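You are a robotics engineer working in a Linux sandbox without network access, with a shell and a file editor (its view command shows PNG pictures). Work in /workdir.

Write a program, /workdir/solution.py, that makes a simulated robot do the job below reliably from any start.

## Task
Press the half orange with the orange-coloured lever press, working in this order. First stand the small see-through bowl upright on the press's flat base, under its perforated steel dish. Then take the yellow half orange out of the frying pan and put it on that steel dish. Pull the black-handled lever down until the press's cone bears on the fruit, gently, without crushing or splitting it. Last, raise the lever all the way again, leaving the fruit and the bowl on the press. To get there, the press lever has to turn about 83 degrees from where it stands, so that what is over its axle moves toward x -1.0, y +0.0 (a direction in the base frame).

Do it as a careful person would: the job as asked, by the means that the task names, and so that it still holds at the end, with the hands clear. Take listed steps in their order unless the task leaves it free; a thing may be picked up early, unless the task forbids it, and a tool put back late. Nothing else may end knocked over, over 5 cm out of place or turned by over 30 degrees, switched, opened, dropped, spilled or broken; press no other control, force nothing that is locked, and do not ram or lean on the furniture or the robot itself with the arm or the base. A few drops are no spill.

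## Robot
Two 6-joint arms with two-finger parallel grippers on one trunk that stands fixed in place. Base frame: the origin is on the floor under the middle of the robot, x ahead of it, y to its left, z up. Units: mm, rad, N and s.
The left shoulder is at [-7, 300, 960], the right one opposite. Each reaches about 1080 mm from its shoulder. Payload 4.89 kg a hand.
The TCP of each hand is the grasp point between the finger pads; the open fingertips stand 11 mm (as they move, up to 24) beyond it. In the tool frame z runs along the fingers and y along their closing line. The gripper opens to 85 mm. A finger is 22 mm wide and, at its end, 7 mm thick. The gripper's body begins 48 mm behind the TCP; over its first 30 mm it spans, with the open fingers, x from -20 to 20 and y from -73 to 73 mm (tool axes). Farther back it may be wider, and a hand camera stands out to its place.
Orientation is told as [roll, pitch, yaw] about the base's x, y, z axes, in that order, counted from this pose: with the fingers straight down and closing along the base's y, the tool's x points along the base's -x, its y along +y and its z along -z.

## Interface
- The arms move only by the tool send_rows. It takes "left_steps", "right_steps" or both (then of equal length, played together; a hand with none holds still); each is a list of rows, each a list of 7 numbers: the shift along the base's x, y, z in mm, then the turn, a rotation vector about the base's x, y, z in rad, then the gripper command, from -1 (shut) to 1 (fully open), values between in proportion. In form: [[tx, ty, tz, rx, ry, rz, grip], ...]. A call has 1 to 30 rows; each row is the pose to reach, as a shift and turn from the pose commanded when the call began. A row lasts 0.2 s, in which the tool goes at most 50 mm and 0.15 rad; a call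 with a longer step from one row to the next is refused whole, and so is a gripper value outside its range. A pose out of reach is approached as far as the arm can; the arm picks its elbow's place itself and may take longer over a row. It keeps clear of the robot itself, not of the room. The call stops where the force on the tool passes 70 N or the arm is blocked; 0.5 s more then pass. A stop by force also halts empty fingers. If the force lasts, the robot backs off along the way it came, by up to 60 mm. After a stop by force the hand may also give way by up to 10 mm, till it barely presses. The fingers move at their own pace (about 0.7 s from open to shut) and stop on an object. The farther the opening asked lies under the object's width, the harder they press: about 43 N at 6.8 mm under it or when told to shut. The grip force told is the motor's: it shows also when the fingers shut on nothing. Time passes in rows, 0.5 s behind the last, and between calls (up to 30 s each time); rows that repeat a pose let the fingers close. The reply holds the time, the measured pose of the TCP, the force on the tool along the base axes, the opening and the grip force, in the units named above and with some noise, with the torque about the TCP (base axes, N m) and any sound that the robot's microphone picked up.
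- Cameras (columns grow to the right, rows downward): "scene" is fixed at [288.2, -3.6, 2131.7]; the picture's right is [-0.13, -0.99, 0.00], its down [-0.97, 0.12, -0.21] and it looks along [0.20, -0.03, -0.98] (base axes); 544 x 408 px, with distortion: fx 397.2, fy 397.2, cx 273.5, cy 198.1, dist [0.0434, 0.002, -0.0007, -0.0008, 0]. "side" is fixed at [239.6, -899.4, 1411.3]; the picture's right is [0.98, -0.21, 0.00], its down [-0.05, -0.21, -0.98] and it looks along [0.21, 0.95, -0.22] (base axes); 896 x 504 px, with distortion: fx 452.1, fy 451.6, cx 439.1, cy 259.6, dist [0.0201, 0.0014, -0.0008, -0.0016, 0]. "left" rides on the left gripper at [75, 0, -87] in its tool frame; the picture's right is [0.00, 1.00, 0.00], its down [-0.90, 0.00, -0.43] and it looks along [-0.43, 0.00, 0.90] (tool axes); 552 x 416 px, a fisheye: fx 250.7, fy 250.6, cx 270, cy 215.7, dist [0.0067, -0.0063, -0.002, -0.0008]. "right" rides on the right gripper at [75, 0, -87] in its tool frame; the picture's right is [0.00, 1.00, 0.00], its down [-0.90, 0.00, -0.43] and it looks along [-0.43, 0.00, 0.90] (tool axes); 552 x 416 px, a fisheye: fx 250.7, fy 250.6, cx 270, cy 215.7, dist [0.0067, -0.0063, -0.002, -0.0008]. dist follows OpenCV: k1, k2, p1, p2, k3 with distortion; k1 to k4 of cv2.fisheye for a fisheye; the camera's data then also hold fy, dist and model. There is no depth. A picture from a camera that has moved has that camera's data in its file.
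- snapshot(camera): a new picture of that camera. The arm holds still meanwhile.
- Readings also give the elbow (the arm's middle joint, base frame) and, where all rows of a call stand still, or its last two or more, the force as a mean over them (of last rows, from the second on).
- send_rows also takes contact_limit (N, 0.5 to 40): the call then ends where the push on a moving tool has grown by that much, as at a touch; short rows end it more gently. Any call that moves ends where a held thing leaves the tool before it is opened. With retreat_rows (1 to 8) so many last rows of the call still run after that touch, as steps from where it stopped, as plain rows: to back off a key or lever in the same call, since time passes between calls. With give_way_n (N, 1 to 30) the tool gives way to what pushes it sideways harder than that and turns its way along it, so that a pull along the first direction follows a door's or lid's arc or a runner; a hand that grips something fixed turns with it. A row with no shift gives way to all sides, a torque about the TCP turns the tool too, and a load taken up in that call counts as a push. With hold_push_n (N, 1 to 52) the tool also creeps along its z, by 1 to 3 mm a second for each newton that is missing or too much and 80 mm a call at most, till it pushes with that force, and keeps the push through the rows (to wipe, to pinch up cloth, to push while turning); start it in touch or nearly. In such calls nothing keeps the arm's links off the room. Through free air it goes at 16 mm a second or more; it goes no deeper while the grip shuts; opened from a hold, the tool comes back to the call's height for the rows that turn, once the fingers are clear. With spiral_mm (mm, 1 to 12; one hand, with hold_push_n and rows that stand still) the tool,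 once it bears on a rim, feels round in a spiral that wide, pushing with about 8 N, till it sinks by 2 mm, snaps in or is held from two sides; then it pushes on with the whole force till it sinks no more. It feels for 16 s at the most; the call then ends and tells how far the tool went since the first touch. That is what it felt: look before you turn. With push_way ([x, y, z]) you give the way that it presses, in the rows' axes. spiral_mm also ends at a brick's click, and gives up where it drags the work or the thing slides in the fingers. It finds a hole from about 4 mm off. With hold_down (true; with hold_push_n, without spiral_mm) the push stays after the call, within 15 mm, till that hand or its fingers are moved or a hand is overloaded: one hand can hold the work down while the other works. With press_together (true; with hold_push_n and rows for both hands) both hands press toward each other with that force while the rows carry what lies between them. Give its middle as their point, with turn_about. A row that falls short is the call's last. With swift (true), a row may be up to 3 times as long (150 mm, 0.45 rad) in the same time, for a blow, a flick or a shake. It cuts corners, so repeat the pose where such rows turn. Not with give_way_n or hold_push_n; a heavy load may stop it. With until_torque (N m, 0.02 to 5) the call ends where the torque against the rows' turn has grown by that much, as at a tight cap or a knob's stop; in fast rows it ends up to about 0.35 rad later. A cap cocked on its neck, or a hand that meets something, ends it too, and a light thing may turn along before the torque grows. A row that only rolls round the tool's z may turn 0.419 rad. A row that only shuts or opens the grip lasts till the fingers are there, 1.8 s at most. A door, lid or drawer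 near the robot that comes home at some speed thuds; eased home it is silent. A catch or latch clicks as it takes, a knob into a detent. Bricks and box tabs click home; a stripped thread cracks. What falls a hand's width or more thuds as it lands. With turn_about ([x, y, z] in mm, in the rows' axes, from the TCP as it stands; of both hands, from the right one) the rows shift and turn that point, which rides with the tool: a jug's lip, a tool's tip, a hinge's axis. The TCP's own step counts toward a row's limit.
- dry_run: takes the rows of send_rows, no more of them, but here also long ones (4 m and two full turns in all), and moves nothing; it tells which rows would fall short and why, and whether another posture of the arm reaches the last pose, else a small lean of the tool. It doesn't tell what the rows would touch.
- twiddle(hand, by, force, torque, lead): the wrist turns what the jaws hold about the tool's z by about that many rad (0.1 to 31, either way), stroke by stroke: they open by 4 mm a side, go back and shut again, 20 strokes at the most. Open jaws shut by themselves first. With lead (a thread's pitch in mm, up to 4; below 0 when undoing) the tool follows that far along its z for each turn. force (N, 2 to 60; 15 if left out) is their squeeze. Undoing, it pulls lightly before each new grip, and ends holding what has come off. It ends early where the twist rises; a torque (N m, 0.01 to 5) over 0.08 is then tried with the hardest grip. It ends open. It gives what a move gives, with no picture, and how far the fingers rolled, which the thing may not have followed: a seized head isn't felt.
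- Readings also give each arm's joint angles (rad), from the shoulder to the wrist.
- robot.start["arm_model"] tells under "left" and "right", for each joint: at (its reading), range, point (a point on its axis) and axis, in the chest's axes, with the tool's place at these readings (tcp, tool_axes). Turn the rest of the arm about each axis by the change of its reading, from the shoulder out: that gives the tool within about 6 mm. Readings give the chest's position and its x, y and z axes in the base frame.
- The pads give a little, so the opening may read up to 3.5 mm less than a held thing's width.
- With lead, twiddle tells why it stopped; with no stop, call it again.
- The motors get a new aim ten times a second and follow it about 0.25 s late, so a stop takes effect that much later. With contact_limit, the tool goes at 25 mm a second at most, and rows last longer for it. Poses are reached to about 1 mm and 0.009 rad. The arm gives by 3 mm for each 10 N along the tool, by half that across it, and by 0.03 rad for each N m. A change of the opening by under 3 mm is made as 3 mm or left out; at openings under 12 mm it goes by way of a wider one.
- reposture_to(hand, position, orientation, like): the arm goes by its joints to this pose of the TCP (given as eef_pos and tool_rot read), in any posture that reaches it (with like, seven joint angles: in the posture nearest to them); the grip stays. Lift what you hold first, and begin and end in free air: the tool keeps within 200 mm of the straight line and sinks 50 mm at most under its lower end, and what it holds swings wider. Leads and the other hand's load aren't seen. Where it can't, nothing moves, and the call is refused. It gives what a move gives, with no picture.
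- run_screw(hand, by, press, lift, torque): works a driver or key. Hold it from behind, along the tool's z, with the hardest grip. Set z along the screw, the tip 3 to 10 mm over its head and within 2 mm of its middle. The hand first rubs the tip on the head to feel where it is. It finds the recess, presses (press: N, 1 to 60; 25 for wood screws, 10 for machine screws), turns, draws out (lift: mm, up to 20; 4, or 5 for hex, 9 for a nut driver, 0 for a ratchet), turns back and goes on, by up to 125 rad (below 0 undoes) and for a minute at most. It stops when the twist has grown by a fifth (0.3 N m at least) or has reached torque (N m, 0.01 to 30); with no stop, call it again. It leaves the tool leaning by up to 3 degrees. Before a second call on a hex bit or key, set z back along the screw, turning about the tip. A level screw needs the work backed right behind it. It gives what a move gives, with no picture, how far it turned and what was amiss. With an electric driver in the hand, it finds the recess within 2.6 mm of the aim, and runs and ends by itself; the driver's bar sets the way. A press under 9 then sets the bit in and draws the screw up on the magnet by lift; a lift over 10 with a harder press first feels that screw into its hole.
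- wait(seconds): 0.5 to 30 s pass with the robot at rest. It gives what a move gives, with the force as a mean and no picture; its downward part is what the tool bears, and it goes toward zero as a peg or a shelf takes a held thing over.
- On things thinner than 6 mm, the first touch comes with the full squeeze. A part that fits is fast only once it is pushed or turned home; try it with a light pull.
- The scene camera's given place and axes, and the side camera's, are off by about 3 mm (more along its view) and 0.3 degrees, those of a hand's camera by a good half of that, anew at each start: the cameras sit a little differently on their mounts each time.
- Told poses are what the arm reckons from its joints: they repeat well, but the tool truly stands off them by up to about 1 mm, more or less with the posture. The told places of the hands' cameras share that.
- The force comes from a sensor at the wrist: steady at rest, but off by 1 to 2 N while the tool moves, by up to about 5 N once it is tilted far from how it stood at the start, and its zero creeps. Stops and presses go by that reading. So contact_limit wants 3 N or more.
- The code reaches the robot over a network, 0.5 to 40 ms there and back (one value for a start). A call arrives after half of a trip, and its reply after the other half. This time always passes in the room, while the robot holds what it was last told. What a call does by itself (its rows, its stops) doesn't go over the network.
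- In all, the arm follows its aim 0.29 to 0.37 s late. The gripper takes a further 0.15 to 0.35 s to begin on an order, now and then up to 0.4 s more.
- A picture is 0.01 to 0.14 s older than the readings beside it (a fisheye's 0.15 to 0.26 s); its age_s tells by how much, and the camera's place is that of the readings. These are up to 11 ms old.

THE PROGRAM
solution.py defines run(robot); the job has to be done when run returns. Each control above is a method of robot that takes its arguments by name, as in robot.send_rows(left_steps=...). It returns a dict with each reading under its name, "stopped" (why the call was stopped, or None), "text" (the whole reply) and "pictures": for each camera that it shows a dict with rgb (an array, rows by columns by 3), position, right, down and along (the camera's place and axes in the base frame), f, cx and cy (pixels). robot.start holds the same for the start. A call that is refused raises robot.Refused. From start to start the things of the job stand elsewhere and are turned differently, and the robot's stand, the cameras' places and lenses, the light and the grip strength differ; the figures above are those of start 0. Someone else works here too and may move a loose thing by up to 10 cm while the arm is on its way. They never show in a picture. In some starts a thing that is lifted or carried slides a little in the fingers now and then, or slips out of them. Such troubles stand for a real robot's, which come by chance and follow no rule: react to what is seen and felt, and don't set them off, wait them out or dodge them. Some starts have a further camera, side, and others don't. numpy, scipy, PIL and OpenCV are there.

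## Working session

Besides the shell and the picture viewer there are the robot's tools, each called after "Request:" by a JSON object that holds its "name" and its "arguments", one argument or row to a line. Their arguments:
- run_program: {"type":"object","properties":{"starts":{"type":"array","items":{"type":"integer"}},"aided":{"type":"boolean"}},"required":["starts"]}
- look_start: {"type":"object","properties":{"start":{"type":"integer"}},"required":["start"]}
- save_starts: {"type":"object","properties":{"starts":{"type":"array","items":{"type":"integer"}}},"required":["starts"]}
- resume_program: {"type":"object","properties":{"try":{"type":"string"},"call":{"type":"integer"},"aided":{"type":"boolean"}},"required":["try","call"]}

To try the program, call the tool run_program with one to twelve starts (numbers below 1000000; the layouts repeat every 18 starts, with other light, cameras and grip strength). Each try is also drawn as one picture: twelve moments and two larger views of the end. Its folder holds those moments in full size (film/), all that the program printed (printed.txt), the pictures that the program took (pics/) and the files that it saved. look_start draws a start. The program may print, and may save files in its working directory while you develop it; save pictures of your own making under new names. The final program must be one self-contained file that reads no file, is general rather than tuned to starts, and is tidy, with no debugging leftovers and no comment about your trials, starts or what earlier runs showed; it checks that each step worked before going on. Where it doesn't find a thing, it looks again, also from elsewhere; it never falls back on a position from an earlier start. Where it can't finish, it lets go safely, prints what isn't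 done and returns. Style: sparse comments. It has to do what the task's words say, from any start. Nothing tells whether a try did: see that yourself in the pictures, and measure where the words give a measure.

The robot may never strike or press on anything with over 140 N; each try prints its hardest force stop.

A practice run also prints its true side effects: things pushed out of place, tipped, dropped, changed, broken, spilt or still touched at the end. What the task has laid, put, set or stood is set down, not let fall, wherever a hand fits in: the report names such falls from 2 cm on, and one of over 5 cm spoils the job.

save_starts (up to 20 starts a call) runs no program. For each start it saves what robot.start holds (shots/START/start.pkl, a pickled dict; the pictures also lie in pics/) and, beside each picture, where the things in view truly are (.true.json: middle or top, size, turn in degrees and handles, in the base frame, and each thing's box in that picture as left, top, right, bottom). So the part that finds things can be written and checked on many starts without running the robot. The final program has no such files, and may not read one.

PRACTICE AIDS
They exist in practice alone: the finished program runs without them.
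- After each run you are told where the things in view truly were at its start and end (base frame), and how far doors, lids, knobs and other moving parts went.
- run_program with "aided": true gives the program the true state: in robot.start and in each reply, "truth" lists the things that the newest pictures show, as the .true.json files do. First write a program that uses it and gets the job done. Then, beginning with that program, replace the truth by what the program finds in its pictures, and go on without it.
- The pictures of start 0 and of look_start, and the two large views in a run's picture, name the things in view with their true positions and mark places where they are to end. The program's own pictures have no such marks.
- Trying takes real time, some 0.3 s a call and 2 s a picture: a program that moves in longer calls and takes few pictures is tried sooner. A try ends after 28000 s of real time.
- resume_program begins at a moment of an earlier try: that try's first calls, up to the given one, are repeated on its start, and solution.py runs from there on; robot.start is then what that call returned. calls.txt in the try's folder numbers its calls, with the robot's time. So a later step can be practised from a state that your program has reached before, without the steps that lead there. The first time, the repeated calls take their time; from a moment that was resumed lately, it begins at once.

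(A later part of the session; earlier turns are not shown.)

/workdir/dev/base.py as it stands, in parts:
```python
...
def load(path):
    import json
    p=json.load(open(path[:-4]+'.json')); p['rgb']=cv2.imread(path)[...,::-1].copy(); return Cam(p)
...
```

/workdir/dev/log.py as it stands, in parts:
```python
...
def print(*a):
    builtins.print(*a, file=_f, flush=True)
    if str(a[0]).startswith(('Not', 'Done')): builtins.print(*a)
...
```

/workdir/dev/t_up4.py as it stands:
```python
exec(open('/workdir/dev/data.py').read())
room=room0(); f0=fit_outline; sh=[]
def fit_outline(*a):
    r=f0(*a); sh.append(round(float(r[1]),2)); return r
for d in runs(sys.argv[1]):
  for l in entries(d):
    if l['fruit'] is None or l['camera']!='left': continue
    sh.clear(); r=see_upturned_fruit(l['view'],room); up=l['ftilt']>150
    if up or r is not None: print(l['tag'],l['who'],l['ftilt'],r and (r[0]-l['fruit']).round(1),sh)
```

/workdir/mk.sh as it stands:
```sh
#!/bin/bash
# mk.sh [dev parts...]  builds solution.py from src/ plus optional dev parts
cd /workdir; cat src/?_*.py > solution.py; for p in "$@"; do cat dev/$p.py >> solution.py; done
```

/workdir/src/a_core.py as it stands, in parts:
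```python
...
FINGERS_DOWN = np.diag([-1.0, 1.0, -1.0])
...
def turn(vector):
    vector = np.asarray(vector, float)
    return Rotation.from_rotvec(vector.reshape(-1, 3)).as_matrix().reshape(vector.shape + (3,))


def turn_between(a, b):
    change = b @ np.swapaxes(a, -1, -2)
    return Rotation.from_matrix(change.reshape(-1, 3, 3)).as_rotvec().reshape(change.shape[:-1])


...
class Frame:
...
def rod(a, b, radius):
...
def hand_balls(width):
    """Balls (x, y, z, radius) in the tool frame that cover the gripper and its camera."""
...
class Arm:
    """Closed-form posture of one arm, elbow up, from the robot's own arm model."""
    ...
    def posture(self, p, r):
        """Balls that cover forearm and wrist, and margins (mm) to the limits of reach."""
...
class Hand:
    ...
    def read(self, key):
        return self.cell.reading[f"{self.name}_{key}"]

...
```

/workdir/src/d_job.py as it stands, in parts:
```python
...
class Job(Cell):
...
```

```bash
cd /workdir && for s in 64 67 68; do echo == $s; awk '/left state/{f=1} f' runs/060_start$s/log.txt | grep -v "SEE pan" | sed 's/clear  \[[^]]*\] t[0-9]* //; s/<place_fruit//; s/array//g' | cut -c1-150; done; python dev/t_up4.py 060
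```

```text
== 64
  SNAP 7 left state orange [ 60.1 292.5 148. ] t180 95.0
  PLAN [155.8 274.7 279.1] 76.0 mid 76.5 len 175 top 289 0.0s
 81 l follow<move<look_at 8 [155.6 274.8 279.2] w 85.1 0.1 F [ 0.   0.2 -0.1] 
  SNAP 8 left find_fruit orange [ 60.1 292.5 148. ] t180 95.0
  SEE upturned_fruit (([ 59.9, 293.2, 162. ]), ([-0., -0., -1.])) 0.0s
 83 l grip<reach_fruit<turn_fruit_over 3 [155.6 274.9 279.2] w 85.1 0.1 F [-0.1  0.3 -0.3] 
  PLAN [ 91.9 266.3 191.3] 14.6 mid 30.1 len 260 top 279 0.0s
 86 l follow<move<reach_fruit 11 [ 92.  266.  191.2] w 85.1 0.1 F [-2.6 -0.5 -1. ] 
  SNAP 9 left reach_fruit orange [ 60.1 292.5 148. ] t180 95.0
  SEE upturned_fruit (([ 57.5, 294.3, 162. ]), ([-0., -0., -1.])) 0.1s
 89 l turn_fruit_over 11 [ 61.  291.9 165.1] w 85.1 0.1 F [-2.3 -1.1 -0.9] 
 91 l grip<turn_fruit_over 3 [ 61.  291.8 165.1] w 76.3 0.0 F [-2.3 -1.  -0.8] 
 92 l grip<pinch<turn_fruit_over 3 [ 61.2 291.7 165.6] w 64.8 9.9 F [-1.9 -1.5  0.3] 
 94 l slide<turn_fruit_over 4 [ 61.5 291.7 177.2] w 64.8 9.7 F [-2.3 -1.1 -2.3] 
  PLAN [  1.   -0.2 214. ] 6.0 mid 35.7 len 625 top 250 0.1s
 96 l follow<move<turn_fruit_over 5 [ 68.4 281.4 196.8] w 64.8 9.6 F [-2.2 -0.6 -2. ] 
 102 l follow<move<turn_fruit_over 29 [ 18.9  92.6 249.5] w 64.8 9.5 F [ 1.2 -0.4 -0.4] 
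 105 l follow<move<turn_fruit_over 10 [ -0.2  28.9 237.9] w 64.8 9.1 F [ 0.5 -2.  -0.1] 
 107 l follow<move<turn_fruit_over 7 [  1.3  -1.  214.1] w 64.8 9.8 F [-0.  -2.3  0.5] 
 110 l slide<release_fruit<turn_fruit_over 26 [  1.2  -0.8 198.6] w 64.8 9.5 F [ 0.5 -2.9  1.5] ): the force on the tool changed by as muc
 112 l grip<release_fruit<turn_fruit_over 3 [  1.1  -0.9 198.5] w 76.0 0.1 F [ 0.3 -2.9  1.3] 
 114 l slide<release_fruit<turn_fruit_over 9 [-36.7   6.2 199.5] w 76.0 0.1 F [ 0.8 -3.   0.8] 
  PLAN [-49.7 -32.7 321.3] 14.4 mid 42.8 len 515 top 321 0.0s
 116 l follow<move<look_at 5 [-43.1   5.2 217.7] w 76.0 0.1 F [-0.  -2.3  1. ] 
 120 l follow<move<look_at 19 [-49.4 -32.  321.9] w 76.0 0.1 F [ 0.4  0.1 -0.3] 
  SNAP 10 left find_fruit orange [ -1.    0.5 191. ] t0 95.0
  SEE upturned_fruit None 0.1s
  SEE fruit (([ -1.7,   0.4, 172. ]), ([0., 0., 1.])) 0.0s
  SNAP 11 left state orange [ -1.    0.5 191. ] t0 95.0
== 67
  SNAP 7 left state orange [ 57.9 291.1 144.9] t180 95.0
  PLAN [141.3 310.1 278.9] 70.4 mid 77.6 len 175 top 286 0.0s
 82 l follow<move<look_at 8 [140.5 310.2 278.1] w 85.1 0.1 F [-0.8 -0.6 -0.2] 
  SNAP 8 left find_fruit orange [ 57.9 291.1 144.9] t180 95.0
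  SEE upturned_fruit (([ 58.3, 292.2, 162. ]), ([-0., -0., -1.])) 0.0s
 84 l grip<reach_fruit<turn_fruit_over 3 [140.9 310.3 278.4] w 85.1 0.0 F [-0.4 -0.1 -0.3] 
  PLAN [ 90.3 319.  191.3] 12.0 mid 34.0 len 220 top 278 0.0s
 86 l follow<move<reach_fruit 8 [100.7 316.6 212.2] w 85.1 0.1 F [-2.6 -0.3 -0.2] 
 88 l follow<move<reach_fruit 6 [ 90.3 319.3 191.1] w 85.1 0.0 F [-3.  -0.1  0.6] 
  SNAP 9 left reach_fruit orange [ 57.9 291.1 144.9] t180 95.0
  SEE upturned_fruit (([ 56.8, 292.1, 162. ]), ([-0., -0., -1.])) 0.0s
 91 l turn_fruit_over 11 [ 64.7 298.9 169.1] w 85.1 0.0 F [-2.7 -0.1  0.7] ): the force on the tool changed by as muc
 92 l grip<leave_fruit<turn_fruit_over 3 [ 65.  299.1 169.2] w 85.1 0.1 F [-3.  -0.   0.9] 
 95 l slide<leave_fruit<turn_fruit_over 11 [ 92.7 322.3 195.1] w 85.1 0.1 F [-3.6  0.1  0.3] 
  PLAN [112.5 342.9 303.4] 18.2 mid 35.6 len 190 top 303 0.0s
 97 l follow<move<look_at 4 [ 96.  324.2 210.9] w 85.1 0.1 F [-2.4 -0.  -0.3] 
 99 l follow<move<look_at 7 [112.1 343.2 303.5] w 85.1 0.1 F [-1.4 -0.3 -0.3] 
  SNAP 10 left find_fruit orange [ 55.9 291.  144.9] t180 95.0
  SEE upturned_fruit (([ 56.8, 292.5, 162. ]), ([-0., -0., -1.])) 0.0s
 100 l grip<reach_fruit<turn_fruit_over 3 [112.1 343.2 303.6] w 85.1 0.1 F [-1.2 -0.3 -0.3] 
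  PLAN [ 93.  313.4 191.3] 10.9 mid 27.2 len 200 top 304 0.0s
 103 l follow<move<reach_fruit 7 [ 94.1 317.8 214. ] w 85.1 0.1 F [-2.4 -0.4  0. ] 
 104 l follow<move<reach_fruit 5 [ 93.1 313.3 191.6] w 85.1 0.1 F [-2.2 -0.9  0.2] 
  SNAP 11 left reach_fruit orange [ 55.9 291.  144.9] t180 95.0
  SEE upturned_fruit (([ 55.7, 291.6, 162. ]), ([-0., -0., -1.])) 0.0s
 108 l turn_fruit_over 11 [ 59.9 294.4 165.6] w 85.1 0.1 F [-2.2 -0.8  0.1] 
 110 l grip<turn_fruit_over 3 [ 59.9 294.4 165.6] w 75.9 0.1 F [-2.1 -0.8  0.1] 
 112 l grip<pinch<turn_fruit_over 3 [ 60.1 294.5 166.1] w 65.3 9.5 F [-2.1 -0.9  0.6] 
 113 l slide<turn_fruit_over 4 [ 60.  294.4 177.5] w 65.3 9.0 F [-2.4 -0.9 -1.2] 
  PLAN [  0.9  -0.3 214. ] 6.0 mid 35.0 len 630 top 251 0.1s
 116 l follow<move<turn_fruit_over 5 [ 66.7 274.9 197.7] w 65.3 8.8 F [-2.6  0.4 -1. ] 
 122 l follow<move<turn_fruit_over 29 [ 16.2  93.  247.5] w 65.3 8.8 F [-0.3 -0.3  0.6] 
 125 l follow<move<turn_fruit_over 10 [  0.7  28.8 237.6] w 65.3 9.3 F [-1.5 -1.   0.8] 
 127 l follow<move<turn_fruit_over 7 [  0.4  -0.1 213.6] w 65.3 9.6 F [-0.9 -1.9  1.2] 
 131 l slide<release_fruit<turn_fruit_over 25 [  0.2  -0.3 195.5] w 65.3 9.1 F [-1.7 -2.   2.6] ): the force on the tool changed by as muc
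 132 l grip<release_fruit<turn_fruit_over 3 [  0.2  -0.3 195.5] w 75.9 0.0 F [-1.7 -2.   1.8] 
 135 l slide<release_fruit<turn_fruit_over 9 [-35.3  13.1 195.3] w 75.9 0.0 F [-1.  -2.1  1.6] 
  PLAN [-11.4  68.9 316.4] 10.3 mid 41.0 len 500 top 316 0.1s
 137 l follow<move<look_at 6 [-42.2  18.3 220.6] w 75.9 0.0 F [-1.5 -2.2  1.5] 
 141 l follow<move<look_at 17 [-10.9  69.  317.3] w 75.9 0.1 F [-1.   0.7  0.4] 
  SNAP 12 left find_fruit orange [  6.1  -1.2 187.9] t0 95.0
  SEE upturned_fruit None 0.0s
  SEE fruit (([  4. ,   0.9, 172. ]), ([0., 0., 1.])) 0.0s
  SNAP 13 left state orange [  6.1  -1.2 187.9] t0 95.0
== 68
  SNAP 7 left state orange [ 57.6 295.4 146. ] t180 95.0
  PLAN [157.8 276.  279.1] 75.6 mid 76.5 len 175 top 289 0.0s
 82 l follow<move<look_at 7 [158.6 276.5 278.6] w 85.1 0.1 F [ 0.7  0.5 -0.1] 
  SNAP 8 left find_fruit orange [ 57.6 295.4 146. ] t180 95.0
  SEE upturned_fruit (([ 57.3, 296.1, 162. ]), ([-0., -0., -1.])) 0.0s
 83 l grip<reach_fruit<turn_fruit_over 3 [158.4 276.5 278.7] w 85.1 0.0 F [ 0.6  0.1 -0.4] 
  PLAN [ 93.4 296.1 198.1] 11.1 mid 32.9 len 190 top 279 0.0s
 85 l follow<move<reach_fruit 7 [104.1 292.8 215.9] w 85.1 0.0 F [-0.2  1.3 -1. ] 
 87 l follow<move<reach_fruit 5 [ 93.6 295.6 197.9] w 85.1 0.1 F [-0.5  1.  -0.9] 
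  SNAP 9 left reach_fruit orange [ 57.6 295.4 146. ] t180 95.0
  SEE upturned_fruit (([ 56. , 295.9, 162. ]), ([-0., -0., -1.])) 0.1s
 90 l turn_fruit_over 11 [ 60.5 295.5 166.1] w 85.1 0.0 F [-0.6  1.  -0.2] 
 92 l grip<turn_fruit_over 3 [ 59.9 296.3 165.9] w 76.0 0.0 F [-0.8  1.1 -0.8] 
 93 l grip<pinch<turn_fruit_over 3 [ 60.4 296.5 166.4] w 65.2 8.1 F [-0.6  1.2  1. ] 
 95 l grip<pinch<turn_fruit_over 3 [ 60.1 296.5 165.4] w 68.4 0.2 F [-0.1  1.3  0. ] 
 97 l grip<pinch<turn_fruit_over 3 [ 60.7 296.4 166.2] w 64.8 10.2 F [ 0.4  1.3 -0.1] 
 99 l slide<turn_fruit_over 4 [ 60.7 296.6 177.5] w 64.8 10.9 F [ 0.2  1.4 -2. ] 
  PLAN [  1.    0.2 214. ] 6.0 mid 33.4 len 590 top 249 0.1s
 101 l follow<move<turn_fruit_over 5 [ 65.9 278.7 198.9] w 64.8 10.9 F [ 0.6  1.7 -1.9] 
 107 l follow<move<turn_fruit_over 29 [  8.1  77.7 246.1] w 64.8 10.7 F [ 1.5 -2.8  1.9] 
 109 l follow<move<turn_fruit_over 7 [ -1.1  30.3 237.7] w 64.8 10.8 F [ 2.1 -3.4  2.2] 
 112 l follow<move<turn_fruit_over 8 [  0.7  -0.1 214.6] w 64.8 10.6 F [ 1.7 -3.7  2.9] 
 115 l slide<release_fruit<turn_fruit_over 26 [  0.1   0.1 195.9] w 64.8 10.5 F [ 1.  -2.6  4.4] ): the force on the tool changed by as muc
 116 l grip<release_fruit<turn_fruit_over 3 [  0.1   0.1 195.9] w 76.0 0.0 F [ 1.6 -3.1  4. ] 
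 119 l slide<release_fruit<turn_fruit_over 9 [-36.3  -6.3 196.2] w 76.0 0.0 F [ 2.6 -3.4  3.8] 
  PLAN [-11.1  68.9 316.4] 11.2 mid 29.6 len 455 top 316 0.1s
 121 l follow<move<look_at 6 [-42.2  -1.2 221.3] w 76.0 0.0 F [ 1.8 -3.9  3. ] 
 122 l follow<move<look_at 16 [-42.5  -0.4 223.7] w 76.0 0.1 F [ 1.9 -3.4  2.7] 
  PLAN [-13.3  62.1 319.7] 20.7 mid 43.6 len 395 top 320 0.0s
 123 l follow<move<look_at 15 [-42.5  -0.5 223.7] w 76.0 0.1 F [ 1.6 -3.2  2.9] 
  PLAN [ -6.   73.9 314. ] 20.5 mid 42.9 len 410 top 314 0.0s
 124 l follow<move<look_at 16 [-42.5  -0.5 223.7] w 76.0 0.0 F [ 1.8 -3.4  2.8] 
  PLAN [-37.6  40.7 323.1] 20.5 mid 38.5 len 355 top 323 0.0s
 124 l follow<move<look_at 14 [-42.5  -0.5 223.7] w 76.0 0.0 F [ 1.8 -3.4  2.6] 
  SNAP 10 left find_fruit orange [  2.6   1.2 189. ] t0 95.0
  SEE upturned_fruit None 0.0s
  SEE fruit None 0.0s
  PLAN [-11.1  68.9 316.4] 20.5 mid 43.6 len 400 top 316 0.0s
 126 l follow<move<look_at 16 [-42.5  -0.5 223.7] w 76.0 0.0 F [ 1.8 -3.2  2.6] 
  PLAN [-13.3  62.1 319.7] 20.5 mid 43.6 len 395 top 320 0.0s
 126 l follow<move<look_at 15 [-42.5  -0.5 223.7] w 76.0 0.1 F [ 1.5 -3.6  2.7] 
  PLAN [ -6.   73.9 314. ] 20.5 mid 42.9 len 410 top 314 0.0s
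 127 l follow<move<look_at 16 [-42.5  -0.5 223.7] w 76.0 0.1 F [ 1.9 -3.3  2.7] 
  PLAN [-37.6  40.7 323.1] 20.5 mid 38.5 len 355 top 323 0.0s
 128 l follow<move<look_at 14 [-42.5  -0.5 223.7] w 76.0 0.0 F [ 1.9 -3.3  2.9] 
  SNAP 11 left find_fruit orange [  2.6   1.2 189. ] t0 95.0
  SEE upturned_fruit None 0.0s
  SEE fruit None 0.0s
  PLAN [159.7 272.3 278.3] 20.5 mid 33.3 len 465 top 278 0.0s
 130 l follow<move<look_at 18 [-40.9   4.2 225.7] w 76.0 0.1 F [ 1.6 -3.6  2.7] 
  PLAN [157.8 279.5 279.1] 25.4 mid 35.4 len 460 top 279 0.0s
 130 l follow<move<look_at 18 [-38.    9.2 229.9] w 76.0 0.0 F [ 1.9 -3.8  2.8] 
  PLAN [165.  267.2 275.9] 27.1 mid 36.3 len 455 top 276 0.0s
 131 l follow<move<look_at 17 [-38.    9.  229.8] w 76.0 0.1 F [ 2.1 -3.9  2.8] 
  PLAN [159.7 286.8 278.3] 27.2 mid 37.4 len 460 top 278 0.0s
 132 l follow<move<look_at 18 [-38.    9.  229.8] w 76.0 0.0 F [ 2.3 -3.9  2.6] 
  SNAP 12 left find_fruit orange [  2.6   1.2 189. ] t0 95.0
  SEE upturned_fruit None 0.0s
  SEE fruit None 0.0s
  PLAN [159.7 272.3 278.3] 27.1 mid 37.0 len 450 top 278 0.0s
 133 l follow<move<look_at 17 [-38.    9.  229.8] w 76.0 0.1 F [ 2.  -3.9  2.4] 
  PLAN [157.8 279.5 279.1] 27.2 mid 37.5 len 450 top 279 0.0s
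 134 l follow<move<look_at 17 [-38.    9.  229.8] w 76.0 0.1 F [ 2.  -4.2  2.5] 
  PLAN [165.  267.2 275.9] 27.1 mid 36.2 len 455 top 276 0.0s
 135 l follow<move<look_at 17 [-38.    9.  229.8] w 76.0 0.1 F [ 2.1 -3.7  2.7] 
  PLAN [159.7 286.8 278.3] 27.2 mid 37.4 len 460 top 278 0.0s
 136 l follow<move<look_at 18 [-38.    9.  229.8] w 76.0 0.0 F [ 1.9 -3.9  2.4] 
  SNAP 13 left find_fruit orange [  2.6   1.2 189. ] t0 95.0
  SEE upturned_fruit None 0.0s
  SEE fruit None 0.0s
  PLAN [ 44.1 117.5 188.1] 27.7 mid 30.6 len 370 top 243 0.0s
 137 l follow<move<look_at 14 [-38.    9.  229.8] w 76.0 0.1 F [ 1.9 -4.   2.7] 
  PLAN [ 24.2 138.4 182.1] 27.7 mid 30.0 len 360 top 240 0.0s
 138 l follow<move<look_at 14 [-38.    9.  229.8] w 76.0 0.1 F [ 2.1 -4.   2.6] 
  PLAN [  0.   72.9 206.6] 27.7 mid 35.7 len 425 top 242 0.0s
 142 l follow<move<look_at 16 [ -0.6  73.5 206.8] w 76.0 0.0 F [1.4 0.7 0.3] 
  SNAP 14 left find_fruit orange [  2.6   1.2 189. ] t0 95.0
  SEE upturned_fruit None 0.0s
  SEE fruit (([  1.5,   2.8, 172. ]), ([0., 0., 1.])) 0.2s
  SNAP 15 left state orange [  2.6   1.2 189. ] t0 95.0
060_64:4 <module> 180 [ 0.2 -0.  33. ] [1.0, 1.0, 1.0, 1.0]
060_64:5 <module> 180 [ 0.6  1.  33. ] [1.0, 1.0, 1.0, 1.0]
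060_64:6 <module> 180 [-0.   0.8 33. ] [1.0, 1.0, 1.0, 1.0]
060_64:7 state 180 [ 0.1  0.8 33. ] [1.0, 1.0, 1.0, 1.0]
060_64:8 find_fruit 180 [ 0.1  0.5 33. ] [1.0, 1.0, 1.0, 1.0]
060_64:9 reach_fruit 180 [-1.5  0.8 33. ] [1.0, 1.0, 1.0, 1.0]
060_67:4 <module> 180 [ 0.4  1.5 33. ] [1.0, 1.0, 1.0, 1.0]
060_67:5 <module> 180 [ 2.6  0.2 33. ] [1.0, 1.0, 1.0, 1.0]
060_67:6 <module> 180 [ 1.5  2.8 33. ] [1.0, 1.0, 1.0, 1.0]
060_67:7 state 180 [ 1.4  2.6 33. ] [1.0, 1.0, 1.0, 1.0]
060_67:8 find_fruit 180 [ 0.3  1.1 33. ] [1.0, 1.0, 1.0, 1.0]
060_67:9 reach_fruit 180 [-1.1  0.9 33. ] [0.88, 0.88]
060_67:10 find_fruit 180 [ 0.9  1.4 33. ] [1.0, 1.0, 1.0, 1.0]
060_67:11 reach_fruit 180 [-0.2  0.5 33. ] [1.0, 1.0]
060_68:4 <module> 180 [ 0.   0.8 33. ] [1.0, 1.0, 1.0, 1.0]
060_68:5 <module> 180 [-0.6 -0.8 33. ] [1.0, 1.0, 1.0, 1.0]
060_68:6 <module> 180 [ 0.9  0.5 33. ] [1.0, 1.0, 1.0, 1.0]
060_68:7 state 180 [ 1.   0.5 33. ] [1.0, 1.0, 1.0, 1.0]
060_68:8 find_fruit 180 [-0.2  0.5 33. ] [1.0, 1.0, 1.0, 1.0]
060_68:9 reach_fruit 180 [-1.4  0.4 33. ] [0.97, 0.97, 0.97, 0.97]
```

```bash
cd /workdir && awk '$2>115 && $2<125' runs/060_start68/calls.txt; cat > solution.py <<'E'
def run(robot):
    print(robot.start["text"])
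    for r in ([0,0,30,0,0,0],[-30,0,0,0,0,0],[0,30,0,0,0,0],[0,0,0,0,0.15,0],[0,0,0,0,0,-0.15],[0,0,0,0,0,0.15],[0,0,0,0.15,0,0],[0,0,0,-0.15,0,0]):
        print(r, robot.dry_run(left_steps=[r+[0.79]])["text"][:300])
    print(robot.start["arm_model"]["left"]["range"])
E
```

```text
55 116.5 s send_rows
56 119.0 s send_rows
57 120.9 s send_rows
58 121.8 s send_rows
59 122.6 s send_rows
60 123.5 s send_rows
61 124.3 s send_rows
62 124.4 s snapshot
```

Request:
{"name": "resume_program", "arguments": {
  "try": "060_start68",
  "call": 58
}}

```text
start 68: the program ran to its end; ended at 122 s after 8 calls; force stops 0; side effects: none; picture: runs/061_start68/film.png
truly, at the start (base frame, mm): clear bowl middle [805.0, -72.0, 883.0], turned 0.0 degrees; press foot top [535.0, -160.0, 874.0], turned -90.0 degrees; orange half middle [650.0, 115.0, 1005.0], turned 0.0 degrees; press dish top [540.0, -160.0, 1032.0], turned -90.0 degrees; press lever middle [627.0, -160.0, 1221.0], turned to 95.0 degrees (shut 0.0, open 95.0); steel plate middle [700.0, -300.0, 1570.0], turned 0.0 degrees; yellow-rimmed sieve middle [700.0, -334.0, 1610.0], turned -90.0 degrees
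truly, at the end (base frame, mm): clear bowl middle [805.0, -72.0, 883.0], turned 0.0 degrees; press foot top [535.0, -160.0, 874.0], turned -90.0 degrees; orange half middle [542.0, -160.0, 1048.0], turned 28.0 degrees; press dish top [540.0, -160.0, 1032.0], turned -90.0 degrees; press lever middle [627.0, -160.0, 1221.0], turned to 95.0 degrees (shut 0.0, open 95.0); citrus press middle [555.0, -160.0, 976.0], turned -90.0 degrees; frying pan middle [594.0, 164.0, 1016.0], turned 141.0 degrees; salt bowl lid middle [822.0, -195.0, 939.0], turned 0.0 degrees; right stove knob middle [475.0, 155.0, 911.0], turned to 0.0 degrees (shut 0.0, open 160.0); salt bowl middle [822.0, -195.0, 891.0], turned 0.0 degrees
truly, parts that move: press lever turns from 0 (shut) to 95 (open) degrees: 95 at the start, 95 to 95 on the way, 95 at the end; right stove knob turns from 0 (shut) to 160 (open) degrees: 0 at the start, 0 to 0 on the way, 0 at the end; big red cooker switch turns from 0 (shut) to 22 (open) degrees: 0 at the start, 0 to 0 on the way, 0 at the end
clock: 121.8
left_eef_pos: [496.9, -161.2, 1082.6]
left_tool_rot: [-0.644, -1.367, 0.855]
left_contact_force: [1.9, -3.4, 2.7]
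left_wrist_torque: [-0.05, 0.38, 0.47]
left_width: 76.0
left_gripper_force: 0.1
left_joint angles: [1.054, 0.749, 0.0, 1.475, 3.307, 2.789, 0.585]
left_elbow: [196.9, 164.9, 1271.0]
left hand out of reach, approached as far as the arm can: row 1 (row 1: the arm would meet the robot's body; short by 8.0 mm and 0.087 rad)
right_eef_pos: [497.8, -378.3, 1075.7]
right_tool_rot: [-1.539, 1.567, -3.114]
right_contact_force: [4.4, -1.8, 0.8]
right_wrist_torque: [-0.12, 0.04, 0.7]
right_width: 85.1
right_gripper_force: 0.1
right_joint angles: [-0.712, 0.286, 0.0, 1.796, 0.511, 0.709, 0.005]
right_elbow: [155.0, -492.9, 1368.0]
left joints allow a turn about the tool's z of: [1.745, 0.0]
chest position: [0.2, 0.2, 960.0]
chest axes: [[1.0, 0.0, 0.0001], [0.0, 1.0, -0.0001], [-0.0001, 0.0001, 1.0]]
[0, 0, 30, 0, 0, 0] every row is in reach
[-30, 0, 0, 0, 0, 0] left hand would fall short: row 1 (row 1: the arm would meet the robot's body; short by 26.0 mm and 0.0 rad; no clear posture reaches the last pose from here; it does with the tool turned by [-0.035, -0.035, -0.262] rad about the base axes)
[0, 30, 0, 0, 0, 0] every row is in reach
[0, 0, 0, 0, 0.15, 0] left hand would fall short: row 1 (row 1: the arm would meet the robot's body; short by 0.0 mm and 0.14 rad; no clear posture reaches the last pose from here; it does with the tool turned by [-0.07, -0.035, -0.244] rad about the base axes)
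[0, 0, 0, 0, 0, -0.15] every row is in reach
[0, 0, 0, 0, 0, 0.15] left hand would fall short: row 1 (row 1: the arm would meet the robot's body; short by 0.0 mm and 0.157 rad; no clear posture reaches the last pose from here; it does with the tool turned by [-0.035, -0.052, -0.262] rad about the base axes)
[0, 0, 0, 0.15, 0, 0] every row is in reach
[0, 0, 0, -0.15, 0, 0] left hand would fall short: row 1 (row 1: the arm would meet the robot's body; short by 0.0 mm and 0.14 rad; no clear posture reaches the last pose from here; it does with the tool turned by [-0.035, -0.07, -0.244] rad about the base axes)
[[-2.96706, 2.96706], [-1.65806, 1.95477], [0.0, 0.0], [0.03491, 2.86234], [-1.15192, 4.76475], [-2.96706, 2.96706], [-3.05433, 3.05433]]
```

```bash
cd /workdir && cat > dev/t_self.py <<'E'
exec(open('/workdir/dev/data.py').read())
start=pickle.load(open(sorted(glob.glob('shots/*/start.pkl'))[0],'rb'))
arm=Arm(start,'left'); print(arm.fore_offset,arm.offset,arm.wrist,arm.tool,arm.upper,arm.fore)
p=np.array([496.9,-161.2,1082.6]); r=Rotation.from_euler('xyz',[-0.644,-1.367,0.855]).as_matrix()@FINGERS_DOWN
B=hand_balls(76)
for d,ok in (([0]*6,'edge'),([0,0,30,0,0,0],1),([-30,0,0,0,0,0],0),([0,30,0,0,0,0],1),([0,0,0,0,0.15,0],0),([0,0,0,0,0,-0.15],1),([0,0,0,0,0,0.15],0),([0,0,0,0.15,0,0],1),([0,0,0,-0.15,0,0],0)):
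    P,R=p+d[:3],turn(d[3:])@r
    L,rad,m=arm.posture(P,R); f=rod(L[0],L[7],0)
    g=f(np.float32(B[:,:3]@R.T+P).T)-B[:,3]
    print(d,ok,g.min().round(1),B[g.argmin()],m)
E
python dev/t_self.py
```

```text
-6.949579999999977 -134.01893999999996 100.02993999999998 242.09813000000028 424.9851312114725 392.05149466911814
[0, 0, 0, 0, 0, 0] edge 70.3 [   0.    0. -125.   39.] [277.1 291.3 892.  494.1  20.8 207.4 490.7]
[0, 0, 30, 0, 0, 0] 1 70.3 [   0.    0. -125.   39.] [280.3 302.8 880.5 494.1  20.8 203.  490.7]
[-30, 0, 0, 0, 0, 0] 0 68.7 [   0.    0. -125.   39.] [267.5 299.3 884.1 481.8  13.6 220.7 482.1]
[0, 30, 0, 0, 0, 0] 1 71.3 [   0.    0. -125.   39.] [258.3 276.1 907.2 500.2  25.  233.9 462.2]
[0, 0, 0, 0, 0.15, 0] 0 74.1 [  7.   60.2 -62.9  10. ] [268.  366.7 816.7 443.6  38.2 220.1 493.3]
[0, 0, 0, 0, 0, -0.15] 1 79.0 [   0.    0. -125.   39.] [260.9 251.5 931.8 526.9  52.4 230.2 455.5]
[0, 0, 0, 0, 0, 0.15] 0 62.9 [  7.   60.2 -62.9  10. ] [286.5 369.7 813.6 424.2  -5.4 194.7 526.5]
[0, 0, 0, 0.15, 0, 0] 1 55.7 [  74.    8. -101.   14.] [283.6 280.3 903.  533.2  13.5 198.5 495.7]
[0, 0, 0, -0.15, 0, 0] 0 72.3 [   0.    0. -125.   39.] [271.5 297.4 885.9 459.6  28.8 215.1 484.6]
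```

```bash
cd /workdir && cat > dev/t_self.py <<'E'
exec(open('/workdir/dev/data.py').read())
start=pickle.load(open(sorted(glob.glob('shots/*/start.pkl'))[0],'rb'))
arm=Arm(start,'left')
p=np.array([496.9,-161.2,1082.6]); r=Rotation.from_euler('xyz',[-0.644,-1.367,0.855]).as_matrix()@FINGERS_DOWN
print(r.round(2))
for d,ok in (([0]*6,'edge'),([0,0,30,0,0,0],1),([0,30,0,0,0,0],1),([0,0,0,0,0,-0.15],1),([0,0,0,0.15,0,0],1),([-30,0,0,0,0,0],0),([0,0,0,0,0.15,0],0),([0,0,0,0,0,0.15],0),([0,0,0,-0.15,0,0],0)):
    P,R=p+d[:3],turn(d[3:])@r
    L,rad,m=arm.posture(P,R)
    e=L[0]-arm.shoulder
    print(ok,'elbow',L[0],'w1',L[7],'bend',L[11],'centre',L[15],'swing',np.degrees(np.arctan2(e[1],e[0])).round(1))
print(start['arm_model']['left'])
E
python dev/t_self.py
```

```text
[[-0.1 -0.2  1. ]
 [-0.1  1.   0.2]
 [-1.  -0.1 -0.2]]
edge elbow [ 196.5  165.3 1271.6] w1 [ 350.2 -105.5 1033.4] bend [ 239.7 -168.2 1033.4] centre [ 262.8 -208.9 1121.8] swing -61.8
1 elbow [ 190.   176.8 1283.3] w1 [ 350.2 -105.5 1063.4] bend [ 239.7 -168.2 1063.4] centre [ 262.8 -208.9 1151.8] swing -61.9
1 elbow [ 194.9  181.5 1284.8] w1 [ 349.   -75.6 1032.1] bend [ 240.1 -141.  1032.1] centre [ 262.8 -178.9 1121.8] swing -60.5
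1 elbow [ 197.   177.1 1280.6] w1 [ 350.4  -79.8 1027.4] bend [ 241.4 -145.  1027.4] centre [ 258.3 -173.4 1121.8] swing -60.6
1 elbow [ 200.5  155.9 1261.8] w1 [ 353.  -115.4 1023.4] bend [ 242.3 -177.7 1023.4] centre [ 262.8 -214.2 1114.2] swing -62.0
0 elbow [ 181.6  168.3 1280.1] w1 [ 322.1 -104.7 1036.2] bend [ 209.1 -162.8 1036.2] centre [ 232.8 -208.9 1121.8] swing -64.2
0 elbow [ 180.5  199.3 1302.5] w1 [ 345.1  -83.2 1086.2] bend [ 235.3 -147.2 1086.2] centre [ 271.3 -208.9 1156.3] swing -61.4
0 elbow [ 192.   166.1 1274.2] w1 [ 348.4 -117.8 1053.7] bend [ 237.2 -179.1 1053.7] centre [ 272.6 -243.3 1121.8] swing -62.5
0 elbow [ 193.3  173.7 1279.6] w1 [ 348.4  -96.4 1041.5] bend [ 238.2 -159.6 1041.5] centre [ 262.8 -202.5 1128.5] swing -61.6
{'at': [0.51138, 0.26704, 0.0, 0.35029, 0.61628, 1.57167, 0.50946], 'range': [[-2.96706, 2.96706], [-1.65806, 1.95477], [0.0, 0.0], [0.03491, 2.86234], [-1.15192, 4.76475], [-2.96706, 2.96706], [-3.05433, 3.05433]], 'point': [[60.0, 420.0, 0.0], [-7.5, 299.7, 0.0], [-7.5, 299.7, 0.0], [154.4, 359.0, 409.9], [352.3, 248.0, 729.6], [290.1, 137.2, 729.6], [377.3, 88.4, 629.5]], 'axis': [[0.0, 0.0, -1.0], [0.4894, 0.8721, 0.0], [0.0, 0.0, 0.0], [0.4894, 0.8721, 0.0], [-0.4894, -0.8721, 0.0], [0.8721, -0.4894, -0.001], [0.0005, -0.0012, 1.0]], 'slides': [False, False, False, False, False, False, False], 'tcp': [377.2, 88.6, 487.4], 'tool_axes': [[-1.0, 0.0019, 0.0005], [0.0019, 1.0, 0.0012], [-0.0005, 0.0012, -1.0]]}
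```

View /workdir/runs/061_start68/film.png

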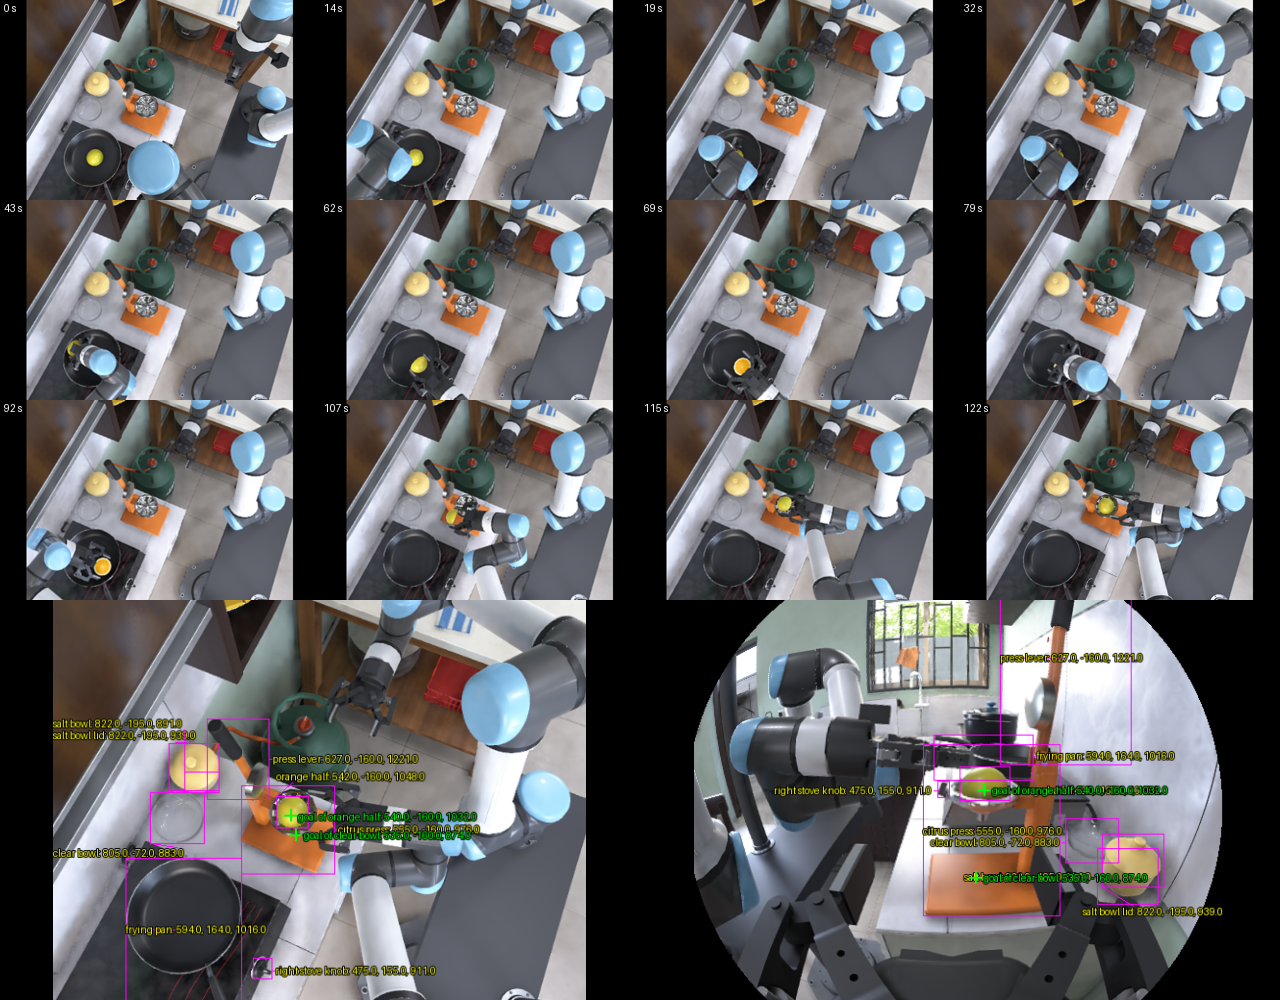

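```bash
cd /workdir && cat > dev/e11.py <<'E'
def run(robot):
    import pickle
    j = Job(robot); j.frame = Frame(); h = j.hand; p0, r0 = h.pose; rng = np.random.default_rng(0); out = []
    mid = p0 + (0, 0, 20), turn(-0.5 * Z) @ r0
    for _ in range(160):
        p = p0 + rng.uniform((-90, -70, -40), (140, 80, 120)); r = turn(rng.uniform(-0.9, 0.25) * Z) @ turn(rng.uniform(-0.1, 0.7) * Y) @ r0 @ turn(rng.uniform(-0.7, 0.7) * Z)
        rows = [[*map(float, q - p0), *map(float, turn_between(r0, s)), 0.79] for q, s in (mid, (p, r))]
        out.append((p, r, robot.dry_run(left_steps=rows)['text']))
    pickle.dump(out, open('probe.pkl', 'wb'))
E
./mk.sh e11
```

```text
(no output)
```

Request:
{"name": "resume_program", "arguments": {
  "try": "060_start68",
  "call": 58
}}

```text
start 68: the program ran to its end; ended at 123 s after 160 calls; force stops 0; side effects: none; picture: runs/062_start68/film.png
truly, at the start (base frame, mm): clear bowl middle [805.0, -72.0, 883.0], turned 0.0 degrees; press foot top [535.0, -160.0, 874.0], turned -90.0 degrees; orange half middle [650.0, 115.0, 1005.0], turned 0.0 degrees; press dish top [540.0, -160.0, 1032.0], turned -90.0 degrees; press lever middle [627.0, -160.0, 1221.0], turned to 95.0 degrees (shut 0.0, open 95.0); steel plate middle [700.0, -300.0, 1570.0], turned 0.0 degrees; yellow-rimmed sieve middle [700.0, -334.0, 1610.0], turned -90.0 degrees
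truly, at the end (base frame, mm): clear bowl middle [805.0, -72.0, 883.0], turned 0.0 degrees; press foot top [535.0, -160.0, 874.0], turned -90.0 degrees; orange half middle [542.0, -160.0, 1048.0], turned 28.0 degrees; press dish top [540.0, -160.0, 1032.0], turned -90.0 degrees; press lever middle [627.0, -160.0, 1221.0], turned to 95.0 degrees (shut 0.0, open 95.0); citrus press middle [555.0, -160.0, 976.0], turned -90.0 degrees; frying pan middle [594.0, 164.0, 1016.0], turned 141.0 degrees; salt bowl lid middle [822.0, -195.0, 939.0], turned 0.0 degrees; right stove knob middle [475.0, 155.0, 911.0], turned to 0.0 degrees (shut 0.0, open 160.0); salt bowl middle [822.0, -195.0, 891.0], turned 0.0 degrees
truly, parts that move: press lever turns from 0 (shut) to 95 (open) degrees: 95 at the start, 95 to 95 on the way, 95 at the end; right stove knob turns from 0 (shut) to 160 (open) degrees: 0 at the start, 0 to 0 on the way, 0 at the end
```

```bash
cd /workdir && cat > dev/t_self.py <<'E'
exec(open('/workdir/dev/data.py').read())
start=pickle.load(open(sorted(glob.glob('shots/*/start.pkl'))[0],'rb'))
arm=Arm(start,'left'); D=pickle.load(open(sorted(glob.glob('runs/*_start68/probe.pkl'))[-1],'rb')); rows=[]
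for p,r,t in D:
    L,rad,m=arm.posture(p,r); bad='fall short' in t
    B=hand_balls(76); g=(rod(L[0],L[7],0)(np.float32(B[:,:3]@r.T+p).T)-B[:,3]).min()
    rows.append((bad,m[4]/200+0.25,*L[11],*L[15],g,(4.765-m[1]/200),3.054-m[3]/200,t[28:75]))
print(sum(r[0] for r in rows))
for r in sorted(rows,key=lambda r:r[1]):
    if r[0] or r[1]<0.55: print(int(r[0]),f'fold {r[1]:.2f}','bend',np.array(r[2:5]).round(),'c',np.array(r[5:8]).round(),f'g {r[8]:.0f} w1 {r[9]:.2f} roll {r[10]:.2f}',r[11] if r[0] else '')
ok=np.array([r[2:5] for r in rows if not r[0]]); print(ok[np.argsort(ok[:,0])[:8]])
E
python dev/t_self.py
```

```text
20
0 fold 0.23 bend [ 244. -149. 1121.] c [ 279. -208. 1194.] g 57 w1 2.89 roll 0.55 
1 fold 0.28 bend [ 182. -240. 1181.] c [ 218. -331. 1159.] g 63 w1 1.61 roll 1.43 row 2 (row 2: the arm would meet the robot's bo
0 fold 0.28 bend [ 205. -126. 1126.] c [ 234. -180. 1205.] g 54 w1 3.02 roll 0.42 
1 fold 0.33 bend [ 282. -193. 1096.] c [ 321. -256. 1163.] g 69 w1 2.77 roll 0.74 row 2 (row 2: the arm would meet the robot's bo
1 fold 0.33 bend [ 303. -173. 1111.] c [ 337. -223. 1191.] g 66 w1 2.95 roll 1.23 row 2 (row 2: the arm would meet the robot's bo
1 fold 0.34 bend [ 193. -169.  993.] c [ 210. -205. 1085.] g 70 w1 3.48 roll 0.67 row 2 (row 2: the arm would meet the robot's bo
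1 fold 0.34 bend [ 183. -173. 1213.] c [ 223. -262. 1236.] g 70 w1 2.09 roll 1.78 row 2 (row 2: the arm would meet the robot's bo
1 fold 0.35 bend [ 223. -196. 1103.] c [ 255. -260. 1173.] g 69 w1 2.83 roll 1.49 row 2 (row 2: the arm would meet the robot's bo
1 fold 0.37 bend [ 351. -187. 1121.] c [ 402. -255. 1172.] g 71 w1 2.49 roll 1.54 row 2 (row 2: the arm would meet the robot's bo
1 fold 0.39 bend [ 356. -197. 1154.] c [ 394. -248. 1232.] g 71 w1 2.75 roll 1.40 row 2 (row 2: the arm would meet the robot's bo
1 fold 0.39 bend [ 173. -171. 1225.] c [ 211. -257. 1258.] g 71 w1 2.18 roll 0.85 row 2 (row 2: the arm would meet the robot's bo
0 fold 0.39 bend [ 206. -121. 1083.] c [ 222. -151. 1177.] g 72 w1 3.44 roll 0.66 
1 fold 0.40 bend [ 254. -177. 1176.] c [ 294. -246. 1236.] g 73 w1 2.56 roll 1.46 row 2 (row 2: the arm would meet the robot's bo
1 fold 0.42 bend [ 272. -170. 1024.] c [ 292. -202. 1116.] g 73 w1 3.40 roll 0.84 row 2 (row 2: the arm would meet the robot's bo
0 fold 0.43 bend [ 372. -170. 1040.] c [ 383. -183. 1138.] g 47 w1 3.52 roll 0.06 
0 fold 0.44 bend [ 151. -131. 1045.] c [ 177. -190. 1122.] g 75 w1 3.17 roll 0.46 
1 fold 0.45 bend [ 217. -117. 1195.] c [ 264. -198. 1231.] g 75 w1 2.34 roll 1.36 row 2 (row 2: the arm would meet the robot's bo
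0 fold 0.49 bend [ 176. -116. 1139.] c [ 217. -198. 1179.] g 78 w1 2.51 roll 0.49 
1 fold 0.50 bend [ 349. -186. 1269.] c [ 405. -260. 1307.] g 78 w1 2.02 roll 0.84 row 2 (row 2: the arm would meet the robot's bo
1 fold 0.51 bend [ 186.  -67. 1241.] c [ 230. -143. 1288.] g 79 w1 2.40 roll 1.45 row 2 (row 2: the arm would meet the robot's bo
0 fold 0.51 bend [ 240.  -87. 1079.] c [ 284. -152. 1142.] g 79 w1 2.92 roll 0.45 
0 fold 0.52 bend [ 384. -130. 1025.] c [ 402. -150. 1122.] g 43 w1 3.50 roll 0.21 
1 fold 0.53 bend [ 296.  -99. 1068.] c [ 340. -155. 1139.] g 80 w1 3.01 roll 1.04 row 2 (row 2: the arm would meet the robot's bo
0 fold 0.55 bend [ 196. -100. 1129.] c [ 216. -136. 1220.] g 81 w1 3.29 roll 1.01 
1 fold 0.57 bend [ 181. -112. 1245.] c [ 223. -195. 1282.] g 83 w1 2.23 roll 1.70 row 2 (row 2: the arm would meet the robot's bo
1 fold 0.57 bend [ 250.  -96. 1191.] c [ 302. -172. 1232.] g 83 w1 2.40 roll 1.23 row 2 (row 2: the arm would meet the robot's bo
1 fold 0.59 bend [ 197. -187. 1202.] c [ 237. -272. 1238.] g 84 w1 2.22 roll 1.43 row 2 (row 2: the arm would meet the robot's bo
1 fold 0.59 bend [ 205. -173. 1225.] c [ 249. -261. 1246.] g 84 w1 2.05 roll 1.65 row 2 (row 2: the arm would meet the robot's bo
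1 fold 0.77 bend [ 231. -193. 1315.] c [ 277. -281. 1327.] g 94 w1 1.70 roll 1.35 row 2 (row 2: the arm would meet the other arm;
[[ 151.4 -130.8 1045.1]
 [ 168.5  -65.4 1239. ]
 [ 173.6 -158.5 1227.7]
 [ 176.  -116.1 1138.9]
 [ 176.5  -27.6 1152.5]
 [ 182.9  -43.7 1117.3]
 [ 190.  -141.9 1071.3]
 [ 191.1 -105.  1219.9]]
```

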